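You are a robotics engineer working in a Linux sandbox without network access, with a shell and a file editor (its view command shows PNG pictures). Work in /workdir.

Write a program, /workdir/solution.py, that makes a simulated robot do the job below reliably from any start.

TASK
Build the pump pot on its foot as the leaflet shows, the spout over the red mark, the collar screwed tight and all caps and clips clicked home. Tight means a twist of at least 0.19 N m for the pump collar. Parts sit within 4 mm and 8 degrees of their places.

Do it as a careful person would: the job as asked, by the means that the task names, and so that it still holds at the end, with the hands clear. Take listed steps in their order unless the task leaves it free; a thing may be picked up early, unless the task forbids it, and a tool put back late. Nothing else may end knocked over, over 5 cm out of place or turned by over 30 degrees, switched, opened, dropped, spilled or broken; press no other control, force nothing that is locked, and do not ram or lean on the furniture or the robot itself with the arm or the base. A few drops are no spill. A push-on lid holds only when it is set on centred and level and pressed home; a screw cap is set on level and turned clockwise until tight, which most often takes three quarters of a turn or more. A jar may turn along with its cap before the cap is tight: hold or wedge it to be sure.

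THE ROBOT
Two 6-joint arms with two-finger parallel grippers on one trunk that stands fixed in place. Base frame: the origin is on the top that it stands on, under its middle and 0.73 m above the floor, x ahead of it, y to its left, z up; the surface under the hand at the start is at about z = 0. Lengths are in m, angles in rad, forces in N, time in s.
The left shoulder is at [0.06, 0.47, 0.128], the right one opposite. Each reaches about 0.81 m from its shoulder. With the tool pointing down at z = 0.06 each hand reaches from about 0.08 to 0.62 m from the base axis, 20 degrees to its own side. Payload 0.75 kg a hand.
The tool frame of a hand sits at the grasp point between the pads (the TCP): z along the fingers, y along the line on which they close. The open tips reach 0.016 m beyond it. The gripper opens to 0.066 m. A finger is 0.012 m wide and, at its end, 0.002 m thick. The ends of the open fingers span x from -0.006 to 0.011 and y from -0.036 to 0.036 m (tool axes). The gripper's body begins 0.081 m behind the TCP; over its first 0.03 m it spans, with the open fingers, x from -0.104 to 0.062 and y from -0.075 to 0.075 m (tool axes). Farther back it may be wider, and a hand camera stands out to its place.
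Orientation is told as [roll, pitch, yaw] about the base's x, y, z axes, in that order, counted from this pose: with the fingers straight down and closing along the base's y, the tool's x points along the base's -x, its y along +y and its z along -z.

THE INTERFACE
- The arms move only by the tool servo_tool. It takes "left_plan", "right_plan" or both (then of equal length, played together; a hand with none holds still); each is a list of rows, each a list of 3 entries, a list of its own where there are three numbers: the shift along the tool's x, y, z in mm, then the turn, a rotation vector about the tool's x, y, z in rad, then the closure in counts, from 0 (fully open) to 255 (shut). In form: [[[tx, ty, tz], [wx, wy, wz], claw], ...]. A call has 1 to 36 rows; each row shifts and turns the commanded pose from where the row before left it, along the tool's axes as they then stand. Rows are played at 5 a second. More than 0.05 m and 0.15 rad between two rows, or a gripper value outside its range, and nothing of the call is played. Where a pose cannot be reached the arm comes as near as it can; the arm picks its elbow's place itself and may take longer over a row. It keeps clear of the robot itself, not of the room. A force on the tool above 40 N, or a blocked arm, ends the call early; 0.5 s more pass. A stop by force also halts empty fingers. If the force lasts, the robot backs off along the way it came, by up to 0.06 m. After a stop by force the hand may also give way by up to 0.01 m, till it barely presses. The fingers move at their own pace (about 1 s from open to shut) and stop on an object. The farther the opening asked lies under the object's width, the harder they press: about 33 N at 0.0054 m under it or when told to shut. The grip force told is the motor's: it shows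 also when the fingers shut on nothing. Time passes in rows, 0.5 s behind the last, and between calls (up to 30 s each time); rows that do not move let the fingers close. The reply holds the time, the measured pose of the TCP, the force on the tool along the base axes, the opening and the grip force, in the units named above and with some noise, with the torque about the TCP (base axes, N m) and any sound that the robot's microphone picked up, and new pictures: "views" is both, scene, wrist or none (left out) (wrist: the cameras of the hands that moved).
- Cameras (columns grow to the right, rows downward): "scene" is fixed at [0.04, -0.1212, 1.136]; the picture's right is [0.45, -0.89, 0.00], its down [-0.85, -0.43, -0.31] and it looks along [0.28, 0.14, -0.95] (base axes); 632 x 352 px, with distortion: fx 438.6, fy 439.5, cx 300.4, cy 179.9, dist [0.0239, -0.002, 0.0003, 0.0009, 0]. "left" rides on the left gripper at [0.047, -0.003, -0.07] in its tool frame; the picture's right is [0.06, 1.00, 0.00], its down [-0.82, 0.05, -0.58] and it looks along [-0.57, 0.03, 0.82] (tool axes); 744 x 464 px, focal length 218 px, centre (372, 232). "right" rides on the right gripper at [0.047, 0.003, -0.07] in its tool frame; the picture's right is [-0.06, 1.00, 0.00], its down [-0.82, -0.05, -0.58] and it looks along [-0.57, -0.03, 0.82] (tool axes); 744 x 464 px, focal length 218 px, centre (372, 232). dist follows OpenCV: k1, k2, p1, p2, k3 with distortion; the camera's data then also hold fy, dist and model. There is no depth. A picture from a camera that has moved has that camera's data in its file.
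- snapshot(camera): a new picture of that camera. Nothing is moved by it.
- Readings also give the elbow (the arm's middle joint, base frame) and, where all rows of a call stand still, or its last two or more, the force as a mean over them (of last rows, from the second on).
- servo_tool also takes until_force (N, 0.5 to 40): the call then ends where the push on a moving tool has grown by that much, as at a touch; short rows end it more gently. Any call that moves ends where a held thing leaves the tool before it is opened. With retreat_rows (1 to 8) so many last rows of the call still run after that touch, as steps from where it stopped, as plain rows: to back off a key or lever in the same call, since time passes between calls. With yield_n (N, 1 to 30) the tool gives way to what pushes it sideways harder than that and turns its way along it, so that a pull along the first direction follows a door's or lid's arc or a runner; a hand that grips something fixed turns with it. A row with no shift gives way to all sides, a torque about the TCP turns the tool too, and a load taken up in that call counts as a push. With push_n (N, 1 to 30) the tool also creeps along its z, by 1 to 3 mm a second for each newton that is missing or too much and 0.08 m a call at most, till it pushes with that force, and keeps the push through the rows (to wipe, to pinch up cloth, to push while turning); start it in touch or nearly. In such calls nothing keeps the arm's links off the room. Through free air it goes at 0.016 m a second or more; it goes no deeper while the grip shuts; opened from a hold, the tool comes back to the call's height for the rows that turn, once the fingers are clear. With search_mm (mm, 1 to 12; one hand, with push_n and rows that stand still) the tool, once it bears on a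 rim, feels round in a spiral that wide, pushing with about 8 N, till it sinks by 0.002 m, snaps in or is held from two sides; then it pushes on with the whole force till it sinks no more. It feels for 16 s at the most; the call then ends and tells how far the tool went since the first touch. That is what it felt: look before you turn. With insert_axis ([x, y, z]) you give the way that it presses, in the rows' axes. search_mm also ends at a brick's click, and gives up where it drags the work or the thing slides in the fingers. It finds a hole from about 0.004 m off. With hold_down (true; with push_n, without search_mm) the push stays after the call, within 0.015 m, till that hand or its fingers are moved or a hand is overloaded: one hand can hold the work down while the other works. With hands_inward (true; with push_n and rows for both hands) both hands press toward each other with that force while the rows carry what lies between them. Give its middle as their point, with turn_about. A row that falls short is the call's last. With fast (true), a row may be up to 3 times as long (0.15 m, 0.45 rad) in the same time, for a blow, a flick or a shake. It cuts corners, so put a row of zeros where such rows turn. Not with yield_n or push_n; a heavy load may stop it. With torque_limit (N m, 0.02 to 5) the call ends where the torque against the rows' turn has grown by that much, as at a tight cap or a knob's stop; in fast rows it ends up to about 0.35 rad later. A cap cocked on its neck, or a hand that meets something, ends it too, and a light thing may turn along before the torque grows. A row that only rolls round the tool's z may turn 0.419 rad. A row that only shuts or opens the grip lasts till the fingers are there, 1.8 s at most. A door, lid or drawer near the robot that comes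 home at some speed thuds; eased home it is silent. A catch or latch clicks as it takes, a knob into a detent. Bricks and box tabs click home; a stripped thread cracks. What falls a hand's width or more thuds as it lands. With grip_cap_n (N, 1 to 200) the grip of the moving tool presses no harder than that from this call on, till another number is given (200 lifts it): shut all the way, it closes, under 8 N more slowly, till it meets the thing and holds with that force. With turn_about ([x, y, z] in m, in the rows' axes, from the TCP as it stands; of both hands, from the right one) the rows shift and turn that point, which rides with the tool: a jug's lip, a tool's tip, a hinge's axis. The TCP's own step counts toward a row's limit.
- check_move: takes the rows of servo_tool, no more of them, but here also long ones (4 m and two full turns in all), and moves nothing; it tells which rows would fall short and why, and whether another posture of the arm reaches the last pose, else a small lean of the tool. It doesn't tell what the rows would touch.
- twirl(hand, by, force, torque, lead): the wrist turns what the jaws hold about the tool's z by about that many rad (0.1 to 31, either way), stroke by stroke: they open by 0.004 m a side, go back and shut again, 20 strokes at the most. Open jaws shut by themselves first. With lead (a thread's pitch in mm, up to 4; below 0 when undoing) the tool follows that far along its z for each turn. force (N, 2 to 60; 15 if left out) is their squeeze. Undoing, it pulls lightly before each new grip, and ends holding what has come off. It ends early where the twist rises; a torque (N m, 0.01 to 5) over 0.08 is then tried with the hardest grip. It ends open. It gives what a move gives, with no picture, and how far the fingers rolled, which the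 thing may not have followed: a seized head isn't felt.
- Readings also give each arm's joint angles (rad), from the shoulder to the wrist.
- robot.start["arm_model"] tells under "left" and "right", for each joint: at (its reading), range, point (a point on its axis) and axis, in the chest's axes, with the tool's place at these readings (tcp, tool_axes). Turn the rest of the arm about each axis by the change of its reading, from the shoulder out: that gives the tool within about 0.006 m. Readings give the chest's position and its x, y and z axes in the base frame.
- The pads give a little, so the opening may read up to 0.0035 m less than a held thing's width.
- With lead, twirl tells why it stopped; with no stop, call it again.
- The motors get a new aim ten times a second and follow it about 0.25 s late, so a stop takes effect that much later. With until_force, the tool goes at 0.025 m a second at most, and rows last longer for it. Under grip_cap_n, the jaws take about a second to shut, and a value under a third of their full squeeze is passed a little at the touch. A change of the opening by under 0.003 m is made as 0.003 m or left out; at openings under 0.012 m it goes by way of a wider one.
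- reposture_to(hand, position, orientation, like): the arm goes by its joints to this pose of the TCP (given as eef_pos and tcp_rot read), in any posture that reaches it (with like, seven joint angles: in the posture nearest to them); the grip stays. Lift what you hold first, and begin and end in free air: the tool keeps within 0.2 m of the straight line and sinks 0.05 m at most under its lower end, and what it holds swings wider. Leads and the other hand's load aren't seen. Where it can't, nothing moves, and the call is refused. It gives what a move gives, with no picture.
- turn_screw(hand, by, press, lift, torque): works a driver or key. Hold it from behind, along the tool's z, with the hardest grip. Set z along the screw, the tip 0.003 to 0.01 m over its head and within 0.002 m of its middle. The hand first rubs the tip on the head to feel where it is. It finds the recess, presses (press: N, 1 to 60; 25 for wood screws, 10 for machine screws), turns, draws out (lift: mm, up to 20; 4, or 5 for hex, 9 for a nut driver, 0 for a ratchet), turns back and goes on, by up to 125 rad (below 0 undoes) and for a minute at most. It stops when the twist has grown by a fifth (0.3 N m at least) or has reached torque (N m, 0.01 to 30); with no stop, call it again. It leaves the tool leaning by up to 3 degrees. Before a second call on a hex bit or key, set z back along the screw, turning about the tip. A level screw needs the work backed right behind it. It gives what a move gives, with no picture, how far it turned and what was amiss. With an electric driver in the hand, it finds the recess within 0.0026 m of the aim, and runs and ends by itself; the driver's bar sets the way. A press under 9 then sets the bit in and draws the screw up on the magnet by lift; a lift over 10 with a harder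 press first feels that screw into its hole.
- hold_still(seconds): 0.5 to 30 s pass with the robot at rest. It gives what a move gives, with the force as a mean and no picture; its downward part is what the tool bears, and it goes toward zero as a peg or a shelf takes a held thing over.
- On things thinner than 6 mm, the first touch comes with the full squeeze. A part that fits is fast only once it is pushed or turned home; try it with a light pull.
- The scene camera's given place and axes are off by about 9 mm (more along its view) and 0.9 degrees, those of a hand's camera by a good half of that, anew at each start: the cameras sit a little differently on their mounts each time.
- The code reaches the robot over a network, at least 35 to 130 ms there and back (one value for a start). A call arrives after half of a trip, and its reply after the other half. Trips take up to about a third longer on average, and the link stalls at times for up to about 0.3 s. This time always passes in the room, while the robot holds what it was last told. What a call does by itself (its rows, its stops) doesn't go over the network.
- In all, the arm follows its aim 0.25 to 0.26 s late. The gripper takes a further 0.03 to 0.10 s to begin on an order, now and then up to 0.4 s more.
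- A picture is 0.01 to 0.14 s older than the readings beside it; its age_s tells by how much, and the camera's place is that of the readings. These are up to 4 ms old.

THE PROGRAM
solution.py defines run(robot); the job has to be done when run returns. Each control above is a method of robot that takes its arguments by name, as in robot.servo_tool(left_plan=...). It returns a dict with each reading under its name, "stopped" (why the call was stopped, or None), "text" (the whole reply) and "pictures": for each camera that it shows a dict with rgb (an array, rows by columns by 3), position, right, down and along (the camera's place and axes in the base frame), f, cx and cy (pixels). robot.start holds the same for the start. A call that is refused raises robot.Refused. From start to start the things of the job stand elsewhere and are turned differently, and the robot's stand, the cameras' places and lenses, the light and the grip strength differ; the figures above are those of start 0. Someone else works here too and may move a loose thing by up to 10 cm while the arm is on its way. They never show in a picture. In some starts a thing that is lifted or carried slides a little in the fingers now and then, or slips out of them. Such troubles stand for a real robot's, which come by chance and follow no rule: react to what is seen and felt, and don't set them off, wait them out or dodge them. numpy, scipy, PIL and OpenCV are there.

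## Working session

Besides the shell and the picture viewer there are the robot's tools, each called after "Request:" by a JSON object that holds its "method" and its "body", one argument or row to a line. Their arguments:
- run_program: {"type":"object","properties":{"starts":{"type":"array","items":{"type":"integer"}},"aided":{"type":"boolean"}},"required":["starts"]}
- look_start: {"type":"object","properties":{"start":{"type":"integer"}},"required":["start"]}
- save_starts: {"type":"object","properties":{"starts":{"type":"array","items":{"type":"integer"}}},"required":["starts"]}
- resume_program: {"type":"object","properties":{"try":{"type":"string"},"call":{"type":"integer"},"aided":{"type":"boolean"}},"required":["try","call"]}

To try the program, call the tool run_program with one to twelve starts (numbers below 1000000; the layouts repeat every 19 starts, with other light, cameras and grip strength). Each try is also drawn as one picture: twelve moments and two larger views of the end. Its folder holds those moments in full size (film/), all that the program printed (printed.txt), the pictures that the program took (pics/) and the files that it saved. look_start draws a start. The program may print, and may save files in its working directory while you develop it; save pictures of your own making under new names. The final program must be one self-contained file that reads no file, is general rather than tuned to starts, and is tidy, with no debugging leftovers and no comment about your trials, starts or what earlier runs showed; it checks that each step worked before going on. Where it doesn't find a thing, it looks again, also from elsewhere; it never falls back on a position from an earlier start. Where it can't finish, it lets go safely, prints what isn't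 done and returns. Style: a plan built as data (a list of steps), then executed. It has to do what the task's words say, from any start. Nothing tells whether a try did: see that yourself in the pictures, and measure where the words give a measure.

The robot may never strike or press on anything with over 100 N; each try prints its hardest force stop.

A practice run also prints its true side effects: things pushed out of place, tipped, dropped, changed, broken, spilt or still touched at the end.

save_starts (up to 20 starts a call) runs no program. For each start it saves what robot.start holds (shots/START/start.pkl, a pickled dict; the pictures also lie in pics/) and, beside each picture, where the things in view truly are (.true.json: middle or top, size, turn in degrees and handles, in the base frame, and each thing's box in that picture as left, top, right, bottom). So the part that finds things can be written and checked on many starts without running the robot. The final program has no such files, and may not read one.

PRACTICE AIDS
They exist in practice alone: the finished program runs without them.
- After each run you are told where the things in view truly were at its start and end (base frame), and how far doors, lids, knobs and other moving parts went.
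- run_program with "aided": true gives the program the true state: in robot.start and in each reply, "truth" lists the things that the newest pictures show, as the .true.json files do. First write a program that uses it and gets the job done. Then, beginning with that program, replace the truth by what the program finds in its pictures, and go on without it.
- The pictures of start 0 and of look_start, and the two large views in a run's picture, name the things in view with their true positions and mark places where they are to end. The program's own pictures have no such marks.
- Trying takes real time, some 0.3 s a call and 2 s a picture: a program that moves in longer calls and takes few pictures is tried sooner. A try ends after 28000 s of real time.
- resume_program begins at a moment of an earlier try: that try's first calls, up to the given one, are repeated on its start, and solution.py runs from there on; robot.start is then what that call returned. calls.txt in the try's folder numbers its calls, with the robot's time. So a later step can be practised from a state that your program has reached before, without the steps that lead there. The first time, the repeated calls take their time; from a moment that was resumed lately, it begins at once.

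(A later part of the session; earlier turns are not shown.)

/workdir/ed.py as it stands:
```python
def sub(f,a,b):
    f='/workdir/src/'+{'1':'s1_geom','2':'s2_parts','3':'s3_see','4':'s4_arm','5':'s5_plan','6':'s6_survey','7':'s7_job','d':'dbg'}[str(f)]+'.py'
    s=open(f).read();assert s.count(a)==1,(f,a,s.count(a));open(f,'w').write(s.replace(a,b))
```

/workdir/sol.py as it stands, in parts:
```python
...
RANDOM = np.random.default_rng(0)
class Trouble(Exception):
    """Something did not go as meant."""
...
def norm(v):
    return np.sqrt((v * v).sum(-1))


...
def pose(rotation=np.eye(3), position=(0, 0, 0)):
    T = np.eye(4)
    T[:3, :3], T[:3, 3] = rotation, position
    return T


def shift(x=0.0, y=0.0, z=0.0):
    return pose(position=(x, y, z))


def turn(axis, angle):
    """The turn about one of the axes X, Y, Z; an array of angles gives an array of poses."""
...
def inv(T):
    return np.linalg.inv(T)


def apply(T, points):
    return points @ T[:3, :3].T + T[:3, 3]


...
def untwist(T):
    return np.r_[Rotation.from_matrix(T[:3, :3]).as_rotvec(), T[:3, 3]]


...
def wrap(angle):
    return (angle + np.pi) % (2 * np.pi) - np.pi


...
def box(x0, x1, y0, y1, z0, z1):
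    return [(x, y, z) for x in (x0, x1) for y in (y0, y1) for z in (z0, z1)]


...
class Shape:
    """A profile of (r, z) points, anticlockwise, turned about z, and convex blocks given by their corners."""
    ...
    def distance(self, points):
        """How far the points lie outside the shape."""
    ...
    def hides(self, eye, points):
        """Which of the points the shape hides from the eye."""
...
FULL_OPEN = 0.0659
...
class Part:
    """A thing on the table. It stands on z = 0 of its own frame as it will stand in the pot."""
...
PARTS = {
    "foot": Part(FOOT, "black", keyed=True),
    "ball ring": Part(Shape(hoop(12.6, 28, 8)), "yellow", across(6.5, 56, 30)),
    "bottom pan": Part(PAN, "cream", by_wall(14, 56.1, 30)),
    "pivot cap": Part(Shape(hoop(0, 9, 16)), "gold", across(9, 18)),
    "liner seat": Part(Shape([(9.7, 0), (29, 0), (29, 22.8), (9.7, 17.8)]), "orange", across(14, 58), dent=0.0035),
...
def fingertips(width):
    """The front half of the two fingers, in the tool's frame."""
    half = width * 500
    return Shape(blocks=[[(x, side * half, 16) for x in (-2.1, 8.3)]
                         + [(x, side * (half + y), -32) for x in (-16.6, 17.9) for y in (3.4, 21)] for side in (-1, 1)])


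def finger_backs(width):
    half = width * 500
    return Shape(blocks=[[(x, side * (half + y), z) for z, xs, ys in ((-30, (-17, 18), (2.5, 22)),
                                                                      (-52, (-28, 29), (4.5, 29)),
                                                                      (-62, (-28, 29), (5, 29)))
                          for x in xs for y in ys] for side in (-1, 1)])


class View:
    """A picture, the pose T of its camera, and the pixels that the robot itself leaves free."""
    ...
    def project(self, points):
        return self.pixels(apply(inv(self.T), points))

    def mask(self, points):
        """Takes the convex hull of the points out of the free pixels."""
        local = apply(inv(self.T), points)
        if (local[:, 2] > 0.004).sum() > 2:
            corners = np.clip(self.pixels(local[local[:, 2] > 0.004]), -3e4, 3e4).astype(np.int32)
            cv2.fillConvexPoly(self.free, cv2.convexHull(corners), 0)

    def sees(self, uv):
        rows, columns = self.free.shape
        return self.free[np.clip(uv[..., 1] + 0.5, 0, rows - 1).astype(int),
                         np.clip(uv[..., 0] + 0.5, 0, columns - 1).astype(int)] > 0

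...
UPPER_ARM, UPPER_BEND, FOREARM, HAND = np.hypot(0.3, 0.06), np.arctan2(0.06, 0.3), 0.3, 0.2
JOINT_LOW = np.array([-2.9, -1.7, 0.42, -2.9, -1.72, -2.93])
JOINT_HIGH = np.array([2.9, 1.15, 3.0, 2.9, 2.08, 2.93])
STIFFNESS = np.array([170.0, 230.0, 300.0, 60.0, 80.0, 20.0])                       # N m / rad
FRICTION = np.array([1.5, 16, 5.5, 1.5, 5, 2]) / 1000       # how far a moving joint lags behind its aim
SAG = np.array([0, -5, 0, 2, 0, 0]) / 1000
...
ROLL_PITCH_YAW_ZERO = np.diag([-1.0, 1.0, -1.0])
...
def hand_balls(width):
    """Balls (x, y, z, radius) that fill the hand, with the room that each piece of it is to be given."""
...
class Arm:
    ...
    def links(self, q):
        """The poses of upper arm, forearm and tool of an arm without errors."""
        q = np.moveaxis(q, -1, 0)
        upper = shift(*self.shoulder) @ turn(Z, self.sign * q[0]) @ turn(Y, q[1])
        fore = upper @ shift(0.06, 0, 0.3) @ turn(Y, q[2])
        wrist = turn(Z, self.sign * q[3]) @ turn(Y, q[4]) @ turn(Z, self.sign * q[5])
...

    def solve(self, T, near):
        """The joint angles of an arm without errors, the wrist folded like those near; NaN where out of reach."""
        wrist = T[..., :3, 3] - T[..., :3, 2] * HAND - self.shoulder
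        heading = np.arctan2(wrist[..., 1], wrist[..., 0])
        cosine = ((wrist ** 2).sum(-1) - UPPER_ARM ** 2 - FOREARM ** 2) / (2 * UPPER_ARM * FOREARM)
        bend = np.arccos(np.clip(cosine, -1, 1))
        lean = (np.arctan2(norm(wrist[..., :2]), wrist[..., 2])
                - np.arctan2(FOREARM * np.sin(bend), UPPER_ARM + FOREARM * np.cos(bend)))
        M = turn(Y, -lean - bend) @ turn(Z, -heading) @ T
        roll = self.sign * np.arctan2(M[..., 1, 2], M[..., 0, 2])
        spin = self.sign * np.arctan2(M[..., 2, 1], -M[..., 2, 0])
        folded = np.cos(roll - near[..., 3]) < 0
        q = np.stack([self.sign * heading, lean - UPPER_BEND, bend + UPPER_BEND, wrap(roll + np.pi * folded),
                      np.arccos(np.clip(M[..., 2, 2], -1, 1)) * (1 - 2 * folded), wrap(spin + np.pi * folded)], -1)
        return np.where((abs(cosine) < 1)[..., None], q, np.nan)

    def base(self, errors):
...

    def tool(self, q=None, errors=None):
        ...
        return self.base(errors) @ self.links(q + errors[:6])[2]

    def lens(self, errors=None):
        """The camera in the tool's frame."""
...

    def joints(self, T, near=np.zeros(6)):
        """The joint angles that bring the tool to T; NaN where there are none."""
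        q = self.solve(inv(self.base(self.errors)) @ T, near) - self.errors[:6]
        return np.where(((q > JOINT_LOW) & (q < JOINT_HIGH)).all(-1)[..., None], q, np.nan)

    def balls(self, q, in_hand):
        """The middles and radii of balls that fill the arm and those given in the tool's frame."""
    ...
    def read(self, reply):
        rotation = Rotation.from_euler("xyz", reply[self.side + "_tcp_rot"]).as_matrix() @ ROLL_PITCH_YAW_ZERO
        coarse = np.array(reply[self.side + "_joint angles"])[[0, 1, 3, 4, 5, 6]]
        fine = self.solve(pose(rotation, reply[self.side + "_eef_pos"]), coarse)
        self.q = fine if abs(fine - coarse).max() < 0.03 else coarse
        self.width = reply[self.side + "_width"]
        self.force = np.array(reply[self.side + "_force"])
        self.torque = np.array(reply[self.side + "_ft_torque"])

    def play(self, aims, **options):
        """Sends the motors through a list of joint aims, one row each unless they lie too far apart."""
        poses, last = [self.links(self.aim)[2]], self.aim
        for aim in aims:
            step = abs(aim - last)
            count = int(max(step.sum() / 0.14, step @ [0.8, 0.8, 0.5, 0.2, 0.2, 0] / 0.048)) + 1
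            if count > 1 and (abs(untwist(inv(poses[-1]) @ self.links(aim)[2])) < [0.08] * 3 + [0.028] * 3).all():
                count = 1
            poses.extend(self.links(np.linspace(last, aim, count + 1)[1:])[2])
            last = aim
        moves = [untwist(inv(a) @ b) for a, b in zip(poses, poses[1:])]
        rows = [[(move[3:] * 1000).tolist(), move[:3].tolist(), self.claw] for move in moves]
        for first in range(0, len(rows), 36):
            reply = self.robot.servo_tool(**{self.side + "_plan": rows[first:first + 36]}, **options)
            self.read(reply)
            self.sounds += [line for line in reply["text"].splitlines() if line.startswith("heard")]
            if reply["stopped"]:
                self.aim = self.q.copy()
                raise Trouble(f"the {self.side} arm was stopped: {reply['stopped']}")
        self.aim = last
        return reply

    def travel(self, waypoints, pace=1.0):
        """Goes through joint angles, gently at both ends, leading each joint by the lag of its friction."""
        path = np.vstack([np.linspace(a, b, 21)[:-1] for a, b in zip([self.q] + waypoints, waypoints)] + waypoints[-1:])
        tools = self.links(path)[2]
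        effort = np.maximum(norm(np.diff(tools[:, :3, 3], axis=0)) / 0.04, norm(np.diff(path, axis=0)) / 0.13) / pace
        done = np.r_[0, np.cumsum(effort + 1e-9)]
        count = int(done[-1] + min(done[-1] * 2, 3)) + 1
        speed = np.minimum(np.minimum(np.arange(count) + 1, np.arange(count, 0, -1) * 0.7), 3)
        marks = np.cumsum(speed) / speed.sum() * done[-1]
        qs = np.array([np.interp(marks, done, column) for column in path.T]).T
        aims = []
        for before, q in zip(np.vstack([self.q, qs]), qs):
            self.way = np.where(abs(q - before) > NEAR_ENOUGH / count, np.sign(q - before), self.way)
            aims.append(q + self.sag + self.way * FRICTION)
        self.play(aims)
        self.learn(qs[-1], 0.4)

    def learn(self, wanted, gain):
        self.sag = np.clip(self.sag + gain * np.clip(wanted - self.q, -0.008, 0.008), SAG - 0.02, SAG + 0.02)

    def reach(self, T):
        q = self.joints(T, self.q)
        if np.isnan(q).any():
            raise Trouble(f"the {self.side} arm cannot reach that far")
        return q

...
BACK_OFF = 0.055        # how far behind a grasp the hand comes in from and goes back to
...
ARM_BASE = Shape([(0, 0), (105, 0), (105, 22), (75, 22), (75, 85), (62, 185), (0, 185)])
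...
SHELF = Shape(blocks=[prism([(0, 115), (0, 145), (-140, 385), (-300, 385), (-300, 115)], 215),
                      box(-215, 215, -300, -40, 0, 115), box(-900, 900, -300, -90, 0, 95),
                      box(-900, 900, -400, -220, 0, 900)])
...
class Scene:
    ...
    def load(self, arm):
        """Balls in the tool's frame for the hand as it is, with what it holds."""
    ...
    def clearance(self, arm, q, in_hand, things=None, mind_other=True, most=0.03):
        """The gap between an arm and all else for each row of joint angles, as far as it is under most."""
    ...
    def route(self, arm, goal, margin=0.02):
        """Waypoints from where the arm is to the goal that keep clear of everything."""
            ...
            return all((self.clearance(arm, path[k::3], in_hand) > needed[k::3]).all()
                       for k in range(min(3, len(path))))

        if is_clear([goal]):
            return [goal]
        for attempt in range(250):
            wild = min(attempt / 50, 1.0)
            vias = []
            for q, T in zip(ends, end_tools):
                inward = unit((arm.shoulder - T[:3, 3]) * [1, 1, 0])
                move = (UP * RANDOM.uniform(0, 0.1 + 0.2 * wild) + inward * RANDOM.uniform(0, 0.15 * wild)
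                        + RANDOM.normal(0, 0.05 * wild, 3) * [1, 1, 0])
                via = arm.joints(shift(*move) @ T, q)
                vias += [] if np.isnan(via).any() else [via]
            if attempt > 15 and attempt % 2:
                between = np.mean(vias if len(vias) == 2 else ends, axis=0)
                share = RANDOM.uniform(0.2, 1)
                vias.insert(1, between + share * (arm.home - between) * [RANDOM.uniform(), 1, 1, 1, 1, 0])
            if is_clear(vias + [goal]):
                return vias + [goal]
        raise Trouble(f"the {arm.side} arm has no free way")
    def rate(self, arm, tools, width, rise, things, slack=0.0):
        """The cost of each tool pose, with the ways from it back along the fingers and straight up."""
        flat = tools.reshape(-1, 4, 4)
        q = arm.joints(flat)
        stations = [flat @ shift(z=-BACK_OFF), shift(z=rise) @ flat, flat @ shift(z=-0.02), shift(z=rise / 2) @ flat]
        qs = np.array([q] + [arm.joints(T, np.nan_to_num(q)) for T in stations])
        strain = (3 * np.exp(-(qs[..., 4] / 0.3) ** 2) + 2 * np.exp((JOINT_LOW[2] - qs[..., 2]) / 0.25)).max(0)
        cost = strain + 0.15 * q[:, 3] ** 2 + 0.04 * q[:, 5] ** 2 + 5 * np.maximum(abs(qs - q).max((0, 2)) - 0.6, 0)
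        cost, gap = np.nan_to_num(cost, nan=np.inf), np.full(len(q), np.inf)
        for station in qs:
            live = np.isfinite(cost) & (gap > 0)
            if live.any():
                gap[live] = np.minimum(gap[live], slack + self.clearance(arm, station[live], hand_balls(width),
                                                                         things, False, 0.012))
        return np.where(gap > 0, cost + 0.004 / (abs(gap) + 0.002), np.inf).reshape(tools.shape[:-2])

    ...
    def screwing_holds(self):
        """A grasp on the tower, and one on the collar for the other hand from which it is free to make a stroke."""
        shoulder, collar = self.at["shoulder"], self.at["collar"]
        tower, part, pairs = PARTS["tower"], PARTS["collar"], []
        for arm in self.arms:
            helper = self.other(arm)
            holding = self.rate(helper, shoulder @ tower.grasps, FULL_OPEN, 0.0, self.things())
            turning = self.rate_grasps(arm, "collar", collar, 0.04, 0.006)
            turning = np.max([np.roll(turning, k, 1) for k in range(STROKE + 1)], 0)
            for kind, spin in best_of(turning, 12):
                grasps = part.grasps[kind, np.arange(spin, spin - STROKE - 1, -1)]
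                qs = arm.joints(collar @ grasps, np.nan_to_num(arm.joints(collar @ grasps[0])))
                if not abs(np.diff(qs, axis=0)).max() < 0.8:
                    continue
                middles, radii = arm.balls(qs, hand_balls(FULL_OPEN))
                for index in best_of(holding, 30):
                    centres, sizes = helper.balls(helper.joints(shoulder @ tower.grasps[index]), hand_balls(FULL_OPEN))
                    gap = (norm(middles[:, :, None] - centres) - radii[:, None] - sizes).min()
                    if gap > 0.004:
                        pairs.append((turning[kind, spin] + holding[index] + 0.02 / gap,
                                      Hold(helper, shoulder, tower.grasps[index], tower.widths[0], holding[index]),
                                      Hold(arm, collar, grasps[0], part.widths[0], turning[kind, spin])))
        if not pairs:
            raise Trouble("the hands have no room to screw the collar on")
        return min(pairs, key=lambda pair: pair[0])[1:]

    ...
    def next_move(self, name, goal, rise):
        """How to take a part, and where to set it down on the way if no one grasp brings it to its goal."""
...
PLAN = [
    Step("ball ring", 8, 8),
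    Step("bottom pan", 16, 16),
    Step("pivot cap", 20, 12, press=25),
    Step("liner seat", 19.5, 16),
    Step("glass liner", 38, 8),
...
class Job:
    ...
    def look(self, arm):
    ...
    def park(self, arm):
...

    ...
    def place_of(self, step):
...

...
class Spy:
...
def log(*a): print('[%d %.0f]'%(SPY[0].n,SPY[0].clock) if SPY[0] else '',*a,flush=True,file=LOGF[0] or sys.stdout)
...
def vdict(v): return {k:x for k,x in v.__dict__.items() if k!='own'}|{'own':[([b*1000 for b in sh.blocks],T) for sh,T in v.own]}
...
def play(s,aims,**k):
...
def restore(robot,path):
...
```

View /workdir/runs/026_start1/film.png

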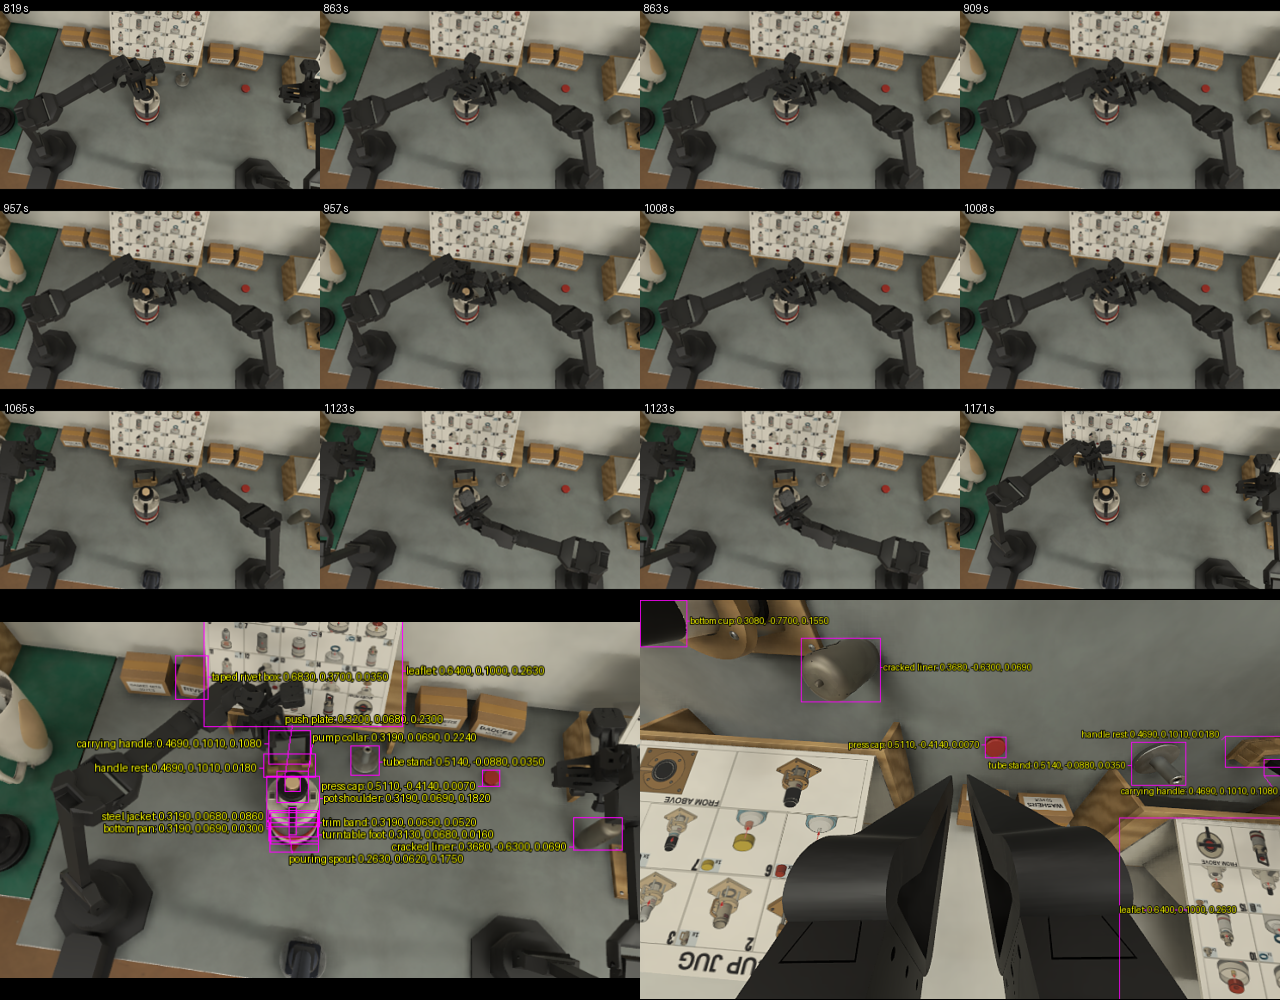

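```bash
cd /workdir && cat src/s[0-9]*.py src/dbg.py > sol.py; cat > t3.py <<'E'
from sol import *
class R: start={'clock':0};Refused=KeyError
job=restore(R,'/workdir/runs/026_start1/ck_S.pkl');LOGF[0]=None
np.set_printoptions(precision=2)
sc=job.scene;sc.at['foot']=sc.at['shoulder']@shift(z=-.141);sc.at['foot'][2,3]=0
step=PLAN[15];h,_=sc.next_move(step.part,job.place_of(step),.023);a=h.arm;job.arms[0].q=job.arms[0].home
q=a.joints(h.start@h.grasp@shift(z=-BACK_OFF));print(a.q,q,a.joints(h.start@h.grasp))
w=sc.route(a,q);print(w)
a.play=lambda aims:print(len(aims),np.array(aims)[[0,10,20,26,27,28,29,-1]])
a.travel(w)
import pickle
for f in sorted(__import__('glob').glob('runs/026_start1/fits/07*press*.pkl')): print(f,pickle.load(open(f,'rb'))[2][0]['q'])
s=pickle.load(open('shots/1/start.pkl','rb'));m=s['arm_model']['right'];print(m.keys() if isinstance(m,dict) else m)
for k,j in m.items():
    if isinstance(j,dict): print(k,j.get('range'))
    elif isinstance(j,list) and isinstance(j[0],dict): print([x['range'] for x in j])
E
python t3.py
```

```text
[727 0] next_move press cap right w42 cost 2.9 pitch 45 stop None
[ 0.65  0.6   1.48 -1.41 -1.35  1.08] [ 0.5   0.58  1.5  -0.72  1.41  2.11] [ 0.42  0.63  1.57 -0.77  1.28  2.15]
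[array([ 0.62,  0.31,  1.37, -1.51, -1.36,  1.5 ]), array([ 0.35, -0.12,  1.64, -0.37,  1.07,  1.74]), array([ 0.55,  0.38,  1.46, -0.7 ,  1.61,  1.98]), array([ 0.5 ,  0.58,  1.5 , -0.72,  1.41,  2.11])]
39 [[ 0.65  0.56  1.47 -1.42 -1.36  1.11]
 [ 0.55  0.18  1.44 -1.22 -0.76  1.56]
 [ 0.43 -0.01  1.56 -0.71  0.35  1.67]
 [ 0.36 -0.13  1.64 -0.39  1.01  1.74]
 [ 0.37 -0.08  1.62 -0.38  1.11  1.76]
 [ 0.39 -0.01  1.6  -0.43  1.18  1.79]
 [ 0.42  0.06  1.57 -0.48  1.26  1.82]
 [ 0.51  0.59  1.51 -0.72  1.4   2.11]]
runs/026_start1/fits/0733_5_presscap.pkl [ 0.53  0.83  1.01 -1.02  1.27  1.99]
runs/026_start1/fits/0757_6_presscap.pkl [ 0.43  0.6   1.52 -0.81  1.33  2.06]
runs/026_start1/fits/0759_7_presscap.pkl [ 1.33  0.3   1.4  -0.8   0.78  1.  ]
runs/026_start1/fits/0768_8_presscap.pkl [ 1.43  0.18  1.76 -1.    0.79  1.13]
dict_keys(['at', 'range', 'point', 'axis', 'slides', 'tcp', 'tool_axes'])
```

```bash
cd /workdir
python - <<'E'
import pickle,glob
for f in glob.glob('runs/026*/fits/0773*.pkl')+glob.glob('runs/026*/fits/0733*.pkl'): print(pickle.load(open(f,'rb'))[-1])
E
cat > t7.py <<'E'
from sol import *
class R: start=pickle.load(open('shots/1/start.pkl','rb'));Refused=KeyError
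job=Job(R);a=job.arms[0];sc=job.scene;np.set_printoptions(precision=2)
SLAB=Shape(blocks=[box(-100,900,-900,900,0,160),box(-100,900,560,900,0,300),box(-100,900,-900,-560,0,300)])
things=[(SLAB,shift())]+[(SHELF,shift(.44,y)@turn(Z,np.pi/2)) for y in (-.2,.05,.3)]
job.arms[1].q=job.arms[1].home
N=30000;U=RANDOM.uniform
Ts=np.array([shift(U(.1,.45),U(-.05,.52),U(.19,.30))@turn(Z,U(-2.6,2.6))@pose(ROLL_PITCH_YAW_ZERO)@turn(Y,U(-.6,.6))@turn(X,U(-.5,.5)) for _ in range(N)])
q=a.joints(Ts);ok=~np.isnan(q).any(1)&(q[:,4]>.6)&(q[:,2]>.75)&(abs(q[:,5])<2.2)&(q[:,4]<1.95);q=q[ok].round(1)
def gap(q):
    m,r=a.balls(q,hand_balls(FULL_OPEN));g=sc.clearance(a,q,hand_balls(FULL_OPEN),things[1:],most=.05)
    return np.minimum(g,(SLAB.distance(m[:,3:].reshape(-1,3)).reshape(len(q),-1)-r[3:]).min(1))
q=q[gap(q)>.02][:1500];print(len(q))
v=View(R.start['pictures']['left']);tool=a.tool();v.T=tool@a.lens()
for sh in (finger_backs(FULL_OPEN),fingertips(FULL_OPEN)):
    for c in sh.blocks: v.mask(apply(tool,c))
gx,gy=np.meshgrid(np.arange(.02,.63,.04),np.arange(-.14,.68,.04));G=np.c_[gx.ravel(),gy.ravel(),0*gx.ravel()+.01];G=G[norm(G[:,:2]-a.shoulder[:2])>.13]
def cover(qq):
    v.T=a.tool(qq)@a.lens();d=G-v.T[:3,3];L=apply(inv(v.T),G);vis=(L[:,2]>.02)
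    for s in ((.03,0,0),(-.03,0,0),(0,.03,0),(0,-.03,0)): vis&=v.sees(v.project(G+s))
    vis&=~ARM_BASE.hides(v.T[:3,3]-a.shoulder*[1,1,0],G-a.shoulder*[1,1,0])
    return vis*np.clip((-d[:,2]/norm(d))*.33/norm(d),0,1)**1.5
C=np.array([cover(x) for x in q])
def jac(qq,c):
    P=G[(c>.2)&(np.arange(len(G))%23==0)]
    def f(e): v.T=a.tool(qq,e)@a.lens(e);return v.project(P).ravel()
    J=np.array([(f(e)-f(0*e))/1e-5 for e in np.eye(17)*1e-5]).T/.5;return J.T@J
H=np.array([jac(x,c) for x,c in zip(q,C)])
W=np.array([shift(U(.15,.45),U(-.05,.4),U(.02,.25))@turn(Z,U(-2.6,2.6))@pose(ROLL_PITCH_YAW_ZERO)@turn(Y,U(-.7,.7)) for _ in range(200)]);W=a.joints(W);W=W[~np.isnan(W).any(1)]
B=sum((lambda J:J.T@J)(np.array([untwist(inv(a.tool(w))@a.tool(w,e))/1e-5*[.08,.08,.08,1,1,1] for e in np.eye(17)*1e-5]).T) for w in W)/len(W)
H0=np.diag(1/np.r_[[.035]*6,[.01]*2,[.005]*3,.005,.015,.005,[.0004]*3]**2)
def score(S,add=None):
    c=C[S].sum(0)+(C if add else 0);h=H0+H[S].sum(0)+(H if add else 0)
    e=np.sqrt(np.einsum('...ij,ij->...',np.linalg.inv(h),B))*1e3;w=np.where(G[:,1]<.08,.5,1)
    return (np.exp(-c*1.3/w)).mean(-1)*6+e,e,c
S=[]
for k in range(9): S.append(int(score(S,1)[0].argmin()))
for it in range(27): S.pop(0);S.append(int(score(S,1)[0].argmin()))
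s,e,c=score(S);print(s,e,np.percentile(c,[0,5,25,50]))
import itertools
Q=q[S];best=min(itertools.permutations(range(9)),key=lambda p:sum(np.linalg.norm((b-a_)*[2,2,1,1,1,1]) for a_,b in zip([a.q]+[Q[i] for i in p],[Q[i] for i in p]+[a.home]))) if 0 else None
P=[a.q]+list(Q)+[a.home];D=np.array([[np.linalg.norm((x-y)*[2,2,1,1,1,1]) for x in P] for y in P])
perms=np.array(list(itertools.permutations(range(1,10))));full=np.c_[np.zeros(len(perms),int),perms,np.full(len(perms),10)];L=D[full[:,:-1],full[:,1:]].sum(1);o=perms[L.argmin()];print(L.min())
last=a.q
for i in o: print(P[i].tolist(),a.tool(P[i])[:3,3],a.tool(P[i])[:3,2],gap(np.linspace(last,P[i],20)).min().round(3));last=P[i]
E
python t7.py
```

```text
{'name': 'carrying handle', 'centre': [0.472, 0.099, 0.072], 'size': [0.098, 0.014, 0.128], 'yaw': -76.0, 'tilt': 0, 'foot_top_z': [0.008, 0.136]}
{'name': 'press cap', 'centre': [0.513, -0.413, 0.007], 'size': [0.042, 0.042, 0.014], 'yaw': -100.0, 'tilt': 0, 'foot_top_z': [0.0, 0.015]}
1500
0.9141286931201131 0.5990262965664941 [0.5  1.02 1.59 2.18]
17.301714617554996
[0.4, 0.2, 1.2, 0.5, 1.6, 1.5] [0.43 0.21 0.29] [-0.08 -0.49 -0.87] 0.03
[0.1, -0.0, 1.5, 0.6, 1.6, 1.4] [0.41 0.32 0.28] [-0.03 -0.56 -0.82] 0.034
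[-0.0, -0.7, 2.1, 0.4, 1.4, 2.2] [0.27 0.39 0.27] [ 0.32 -0.38 -0.87] 0.03
[1.1, 0.1, 1.5, -0.6, 1.5, 1.6] [0.34 0.17 0.25] [ 0.52  0.21 -0.82] 0.023
[1.2, 0.4, 1.0, 0.4, 1.8, 1.2] [0.15 0.02 0.25] [-0.38 -0.07 -0.92] 0.05
[1.5, 0.6, 0.8, -0.7, 1.7, -1.1] [ 0.22 -0.03  0.24] [ 0.64  0.04 -0.77] 0.033
[0.7, -0.1, 1.5, -0.4, 1.9, -1.7] [0.33 0.34 0.3 ] [ 0.11  0.39 -0.91] 0.05
[0.5, -0.6, 2.2, -0.6, 1.6, -1.6] [0.26 0.49 0.24] [ 0.22  0.52 -0.82] 0.026
[0.1, -0.2, 1.7, -0.3, 1.6, -1.5] [0.37 0.5  0.26] [ 0.07  0.29 -0.95] 0.026
```

```bash
cd /workdir && python - <<'E'
from ed import sub
sub(4,"JOINT_LOW = np.array([-2.9, -1.7, 0.42, -2.9, -1.72, -2.93])","JOINT_LOW = np.array([-2.9, -1.7, 0.42, -2.93, 0.22, -2.93])        # the wrist is never straightened")
sub(4,"JOINT_HIGH = np.array([2.9, 1.15, 3.0, 2.9, 2.08, 2.93])","JOINT_HIGH = np.array([2.9, 1.15, 3.0, 2.93, 2.08, 2.93])")
sub(4,'''    def solve(self, T, near):
        """The joint angles of an arm without errors, the wrist folded like those near; NaN where out of reach."""''','''    def solve(self, T):
        """The joint angles of an arm without errors; NaN where T is out of reach."""''')
sub(4,'''        folded = np.cos(roll - near[..., 3]) < 0
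        q = np.stack([self.sign * heading, lean - UPPER_BEND, bend + UPPER_BEND, wrap(roll + np.pi * folded),
                      np.arccos(np.clip(M[..., 2, 2], -1, 1)) * (1 - 2 * folded), wrap(spin + np.pi * folded)], -1)''','''        q = np.stack([self.sign * heading, lean - UPPER_BEND, bend + UPPER_BEND, roll,
                      np.arccos(np.clip(M[..., 2, 2], -1, 1)), spin], -1)''')
sub(4,'''    def joints(self, T, near=np.zeros(6)):''','''    def joints(self, T):''')
sub(4,"self.solve(inv(self.base(self.errors)) @ T, near)","self.solve(inv(self.base(self.errors)) @ T)")
sub(4,'''        coarse = np.array(reply[self.side + "_joint angles"])[[0, 1, 3, 4, 5, 6]]
        fine = self.solve(pose(rotation, reply[self.side + "_eef_pos"]), coarse)
        self.q = fine if abs(fine - coarse).max() < 0.03 else coarse
        self.width = reply[self.side + "_width"]
        self.force = np.array(reply[self.side + "_force"])
''','''        coarse = np.array(reply[self.side + "_joint angles"])[[0, 1, 3, 4, 5, 6]]
        fine = self.solve(pose(rotation, reply[self.side + "_eef_pos"]))
        self.q = fine if abs(fine - coarse).max() < 0.03 else coarse
        self.width = reply[self.side + "_width"]
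        self.force = np.array(reply[self.side + "_force"])
''')
s=open('src/s4_arm.py').read();a=s.index('    def play(');b=s.index('    def travel(')
s=s[:a]+'''    def play(self, aims, **options):
        """Sends the motors through a list of joint aims, one row each unless they lie too far apart."""
        qs = [self.aim]
        for aim in aims:
            step = abs(aim - qs[-1])
            count = int(max(step.sum() / 0.14, step @ [0.8, 0.8, 0.5, 0.2, 0.2, 0] / 0.048)) + 1
            move = untwist(inv(self.links(qs[-1])[2]) @ self.links(aim)[2])
            if norm(move[:3]) < 0.145 and norm(move[3:]) < 0.048 and step.max() < 0.16:
                count = 1
            qs.extend(np.linspace(qs[-1], aim, count + 1)[1:])
        poses = self.links(np.array(qs))[2]
        moves = [untwist(inv(a) @ b) for a, b in zip(poses, poses[1:])]
        rows = [[(move[3:] * 1000).tolist(), move[:3].tolist(), self.claw] for move in moves]
        for first in range(0, len(rows), 36):
            plan = {self.side + "_plan": rows[first:first + 36]}
            if len(rows) > 4 and "hand would fall short" in self.robot.check_move(**plan)["text"]:
                raise Trouble(f"the {self.side} arm cannot go that way")
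            reply = self.robot.servo_tool(**plan, **options)
            self.read(reply)
            self.aim = qs[min(first + 36, len(rows))]
            self.sounds += [line for line in reply["text"].splitlines() if line.startswith("heard")]
            if reply["stopped"]:
                self.aim = self.q.copy()
                raise Trouble(f"the {self.side} arm was stopped: {reply['stopped']}")
            if "out of reach" in reply["text"] or abs(self.q - self.aim).max() > 0.15:
                self.aim = self.q + self.sag + self.way * FRICTION
                raise Trouble(f"the {self.side} arm did not get where it was sent")
        return reply

'''+s[b:]
s=s.replace("q = self.joints(T, self.q)","q = self.joints(T)").replace("SAG - 0.02, SAG + 0.02","SAG - 0.035, SAG + 0.035")
open('src/s4_arm.py','w').write(s)
sub(5,"via = arm.joints(shift(*move) @ T, q)","via = arm.joints(shift(*move) @ T)")
sub(5,"for q, T in zip(ends, end_tools):","for T in end_tools:")
sub(5,'''        q = arm.joints(flat)
        stations = [flat @ shift(z=-BACK_OFF), shift(z=rise) @ flat, flat @ shift(z=-0.02), shift(z=rise / 2) @ flat]
        qs = np.array([q] + [arm.joints(T, np.nan_to_num(q)) for T in stations])
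''','''        qs = arm.joints(np.array([flat, flat @ shift(z=-BACK_OFF), shift(z=rise) @ flat, flat @ shift(z=-0.02),
                                  shift(z=rise / 2) @ flat]))
        q = qs[0]
''')
sub(5,"qs = arm.joints(collar @ grasps, np.nan_to_num(arm.joints(collar @ grasps[0])))","qs = arm.joints(collar @ grasps)")
E
cat > m1.py <<'E'
SURVEY=[[0.4, 0.2, 1.2, 0.5, 1.6, 1.5],[0.1, 0.0, 1.5, 0.6, 1.6, 1.4],[0.0, -0.7, 2.1, 0.4, 1.4, 2.2],[1.1, 0.1, 1.5, -0.6, 1.5, 1.6],[1.2, 0.4, 1.0, 0.4, 1.8, 1.2],[1.5, 0.6, 0.8, -0.7, 1.7, -1.1],[0.7, -0.1, 1.5, -0.4, 1.9, -1.7],[0.5, -0.6, 2.2, -0.6, 1.6, -1.6],[0.1, -0.2, 1.7, -0.3, 1.6, -1.5]]
def run(robot):
    SPY[0]=Spy(robot);job=Job(SPY[0]);V=[];sc=job.scene
    sc.at['slab']=shift();PARTS['slab']=Part(Shape(blocks=[box(-100,900,-900,900,0,150)]),'')
    def look(a):
        v=job.look(a);d=vdict(v);d['side']=a.side;d['width']=a.width;V.append(d)
    L,R=job.arms
    look(R);job.park(R);look(L)
    for a in (L,R):
        for q in SURVEY: a.travel(sc.route(a,np.array(q)));look(a);log((a.q-q)*1e3)
        job.park(a);look(a)
    pickle.dump(dict(V=V,truth=SPY[0].truth,mount=[a.mount for a in job.arms]),open('survey.pkl','wb'))
    a=L;T=a.links(a.home+[.1,0,0,0,0,0])[2];e=Rotation.from_matrix(T[:3,:3]@ROLL_PITCH_YAW_ZERO).as_euler('xyz')
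    r=job.robot.reposture_to(hand='left',position=T[:3,3].tolist(),orientation=e.tolist(),like=np.insert(a.home,2,0).tolist());a.read(r);log('repost',(a.q-a.home)*1e3)
E
./mk m1.py; cat src/s[0-9]*.py src/dbg.py > sol.py; cat > t3.py <<'E'
from sol import *
exec(open('m1.py').read())
for n in range(19):
    class R: start=pickle.load(open(f'shots/{n}/start.pkl','rb'))
    job=Job(R);sc=job.scene;sc.at['slab']=shift();PARTS['slab']=Part(Shape(blocks=[box(-100,900,-900,900,0,150)]),'')
    L,R=job.arms;out=[(a.tool()[:3,3]*1e3).round() for a in job.arms]
    for a,q in [(R,R.home)]+[(a,np.array(q)) for a in (L,R) for q in SURVEY+[a.home]]:
        out.append(len(sc.route(a,q)));a.q=q
    print(n,*out)
E
python t3.py
```

```text
0 [358. 217. 210.] [ 334. -117.  242.] 1 1 1 1 1 1 1 1 1 1 1 1 1 1 1 1 1 1 1 1 1
1 [361. 210. 210.] [340. -96. 209.] 1 1 1 1 1 1 1 1 1 1 1 1 1 1 1 1 1 1 1 1 1
2 [370. 196. 210.] [350. -57. 209.] 1 1 1 1 1 1 1 1 1 1 1 1 1 1 1 1 1 1 1 1 1
3 [328. 136. 259.] [342. -94. 229.] 1 1 1 1 1 1 1 1 1 1 1 1 1 1 1 1 1 1 1 1 1
4 [382. 172. 210.] [282. -66. 242.] 1 1 1 1 1 1 1 1 1 1 1 1 1 1 1 1 1 1 1 1 1
5 [330. 129. 210.] [340. -99. 210.] 1 1 1 1 1 1 1 1 1 1 1 1 1 1 1 1 1 1 1 1 1
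6 [373. 296. 252.] [343. -87. 209.] 1 1 1 1 1 1 1 1 1 1 1 1 1 1 1 1 1 1 1 1 1
7 [340. 343. 302.] [353. -26. 208.] 1 1 1 1 1 1 1 1 1 1 1 1 1 1 1 1 1 1 1 1 1
8 [330. 129. 245.] [ 265. -118.  211.] 1 1 1 1 1 1 1 1 1 1 1 1 1 1 1 1 1 1 1 1 1
9 [300. 293. 338.] [ 396. -470.  204.] 1 1 1 1 1 1 1 1 1 1 1 1 1 1 1 1 1 1 1 1 1
10 [331. 127. 210.] [ 381. -232.  210.] 1 1 1 1 1 1 1 1 1 1 1 1 1 1 1 1 1 1 1 1 1
11 [345.  81. 210.] [ 364. -206.  210.] 1 1 1 1 1 1 1 1 1 1 1 1 1 1 1 1 1 1 1 1 1
12 [377. 244. 237.] [347. -71. 209.] 1 1 1 1 1 1 1 1 1 1 1 1 1 1 1 1 1 1 1 1 1
13 [323. 147. 257.] [ 313. -166.  271.] 1 1 1 1 1 1 1 1 1 1 1 1 1 1 1 1 1 1 1 1 1
14 [368. 199. 210.] [276. -88. 265.] 1 1 1 1 1 1 1 1 1 1 1 1 1 1 1 1 1 1 1 1 1
15 [345.  81. 210.] [ 294. -197.  297.] 1 1 1 1 1 1 1 1 1 1 1 1 1 1 1 1 1 1 1 1 1
16 [378. 179. 210.] [280. -76. 260.] 1 1 1 1 1 1 1 1 1 1 1 1 1 1 1 1 1 1 1 1 1
17 [323. 146. 279.] [ 266. -116.  211.] 1 1 1 1 1 1 1 1 1 1 1 1 1 1 1 1 1 1 1 1 1
18 [334. 118. 235.] [ 304. -181.  265.] 1 1 1 1 1 1 1 1 1 1 1 1 1 1 1 1 1 1 1 1 1
```

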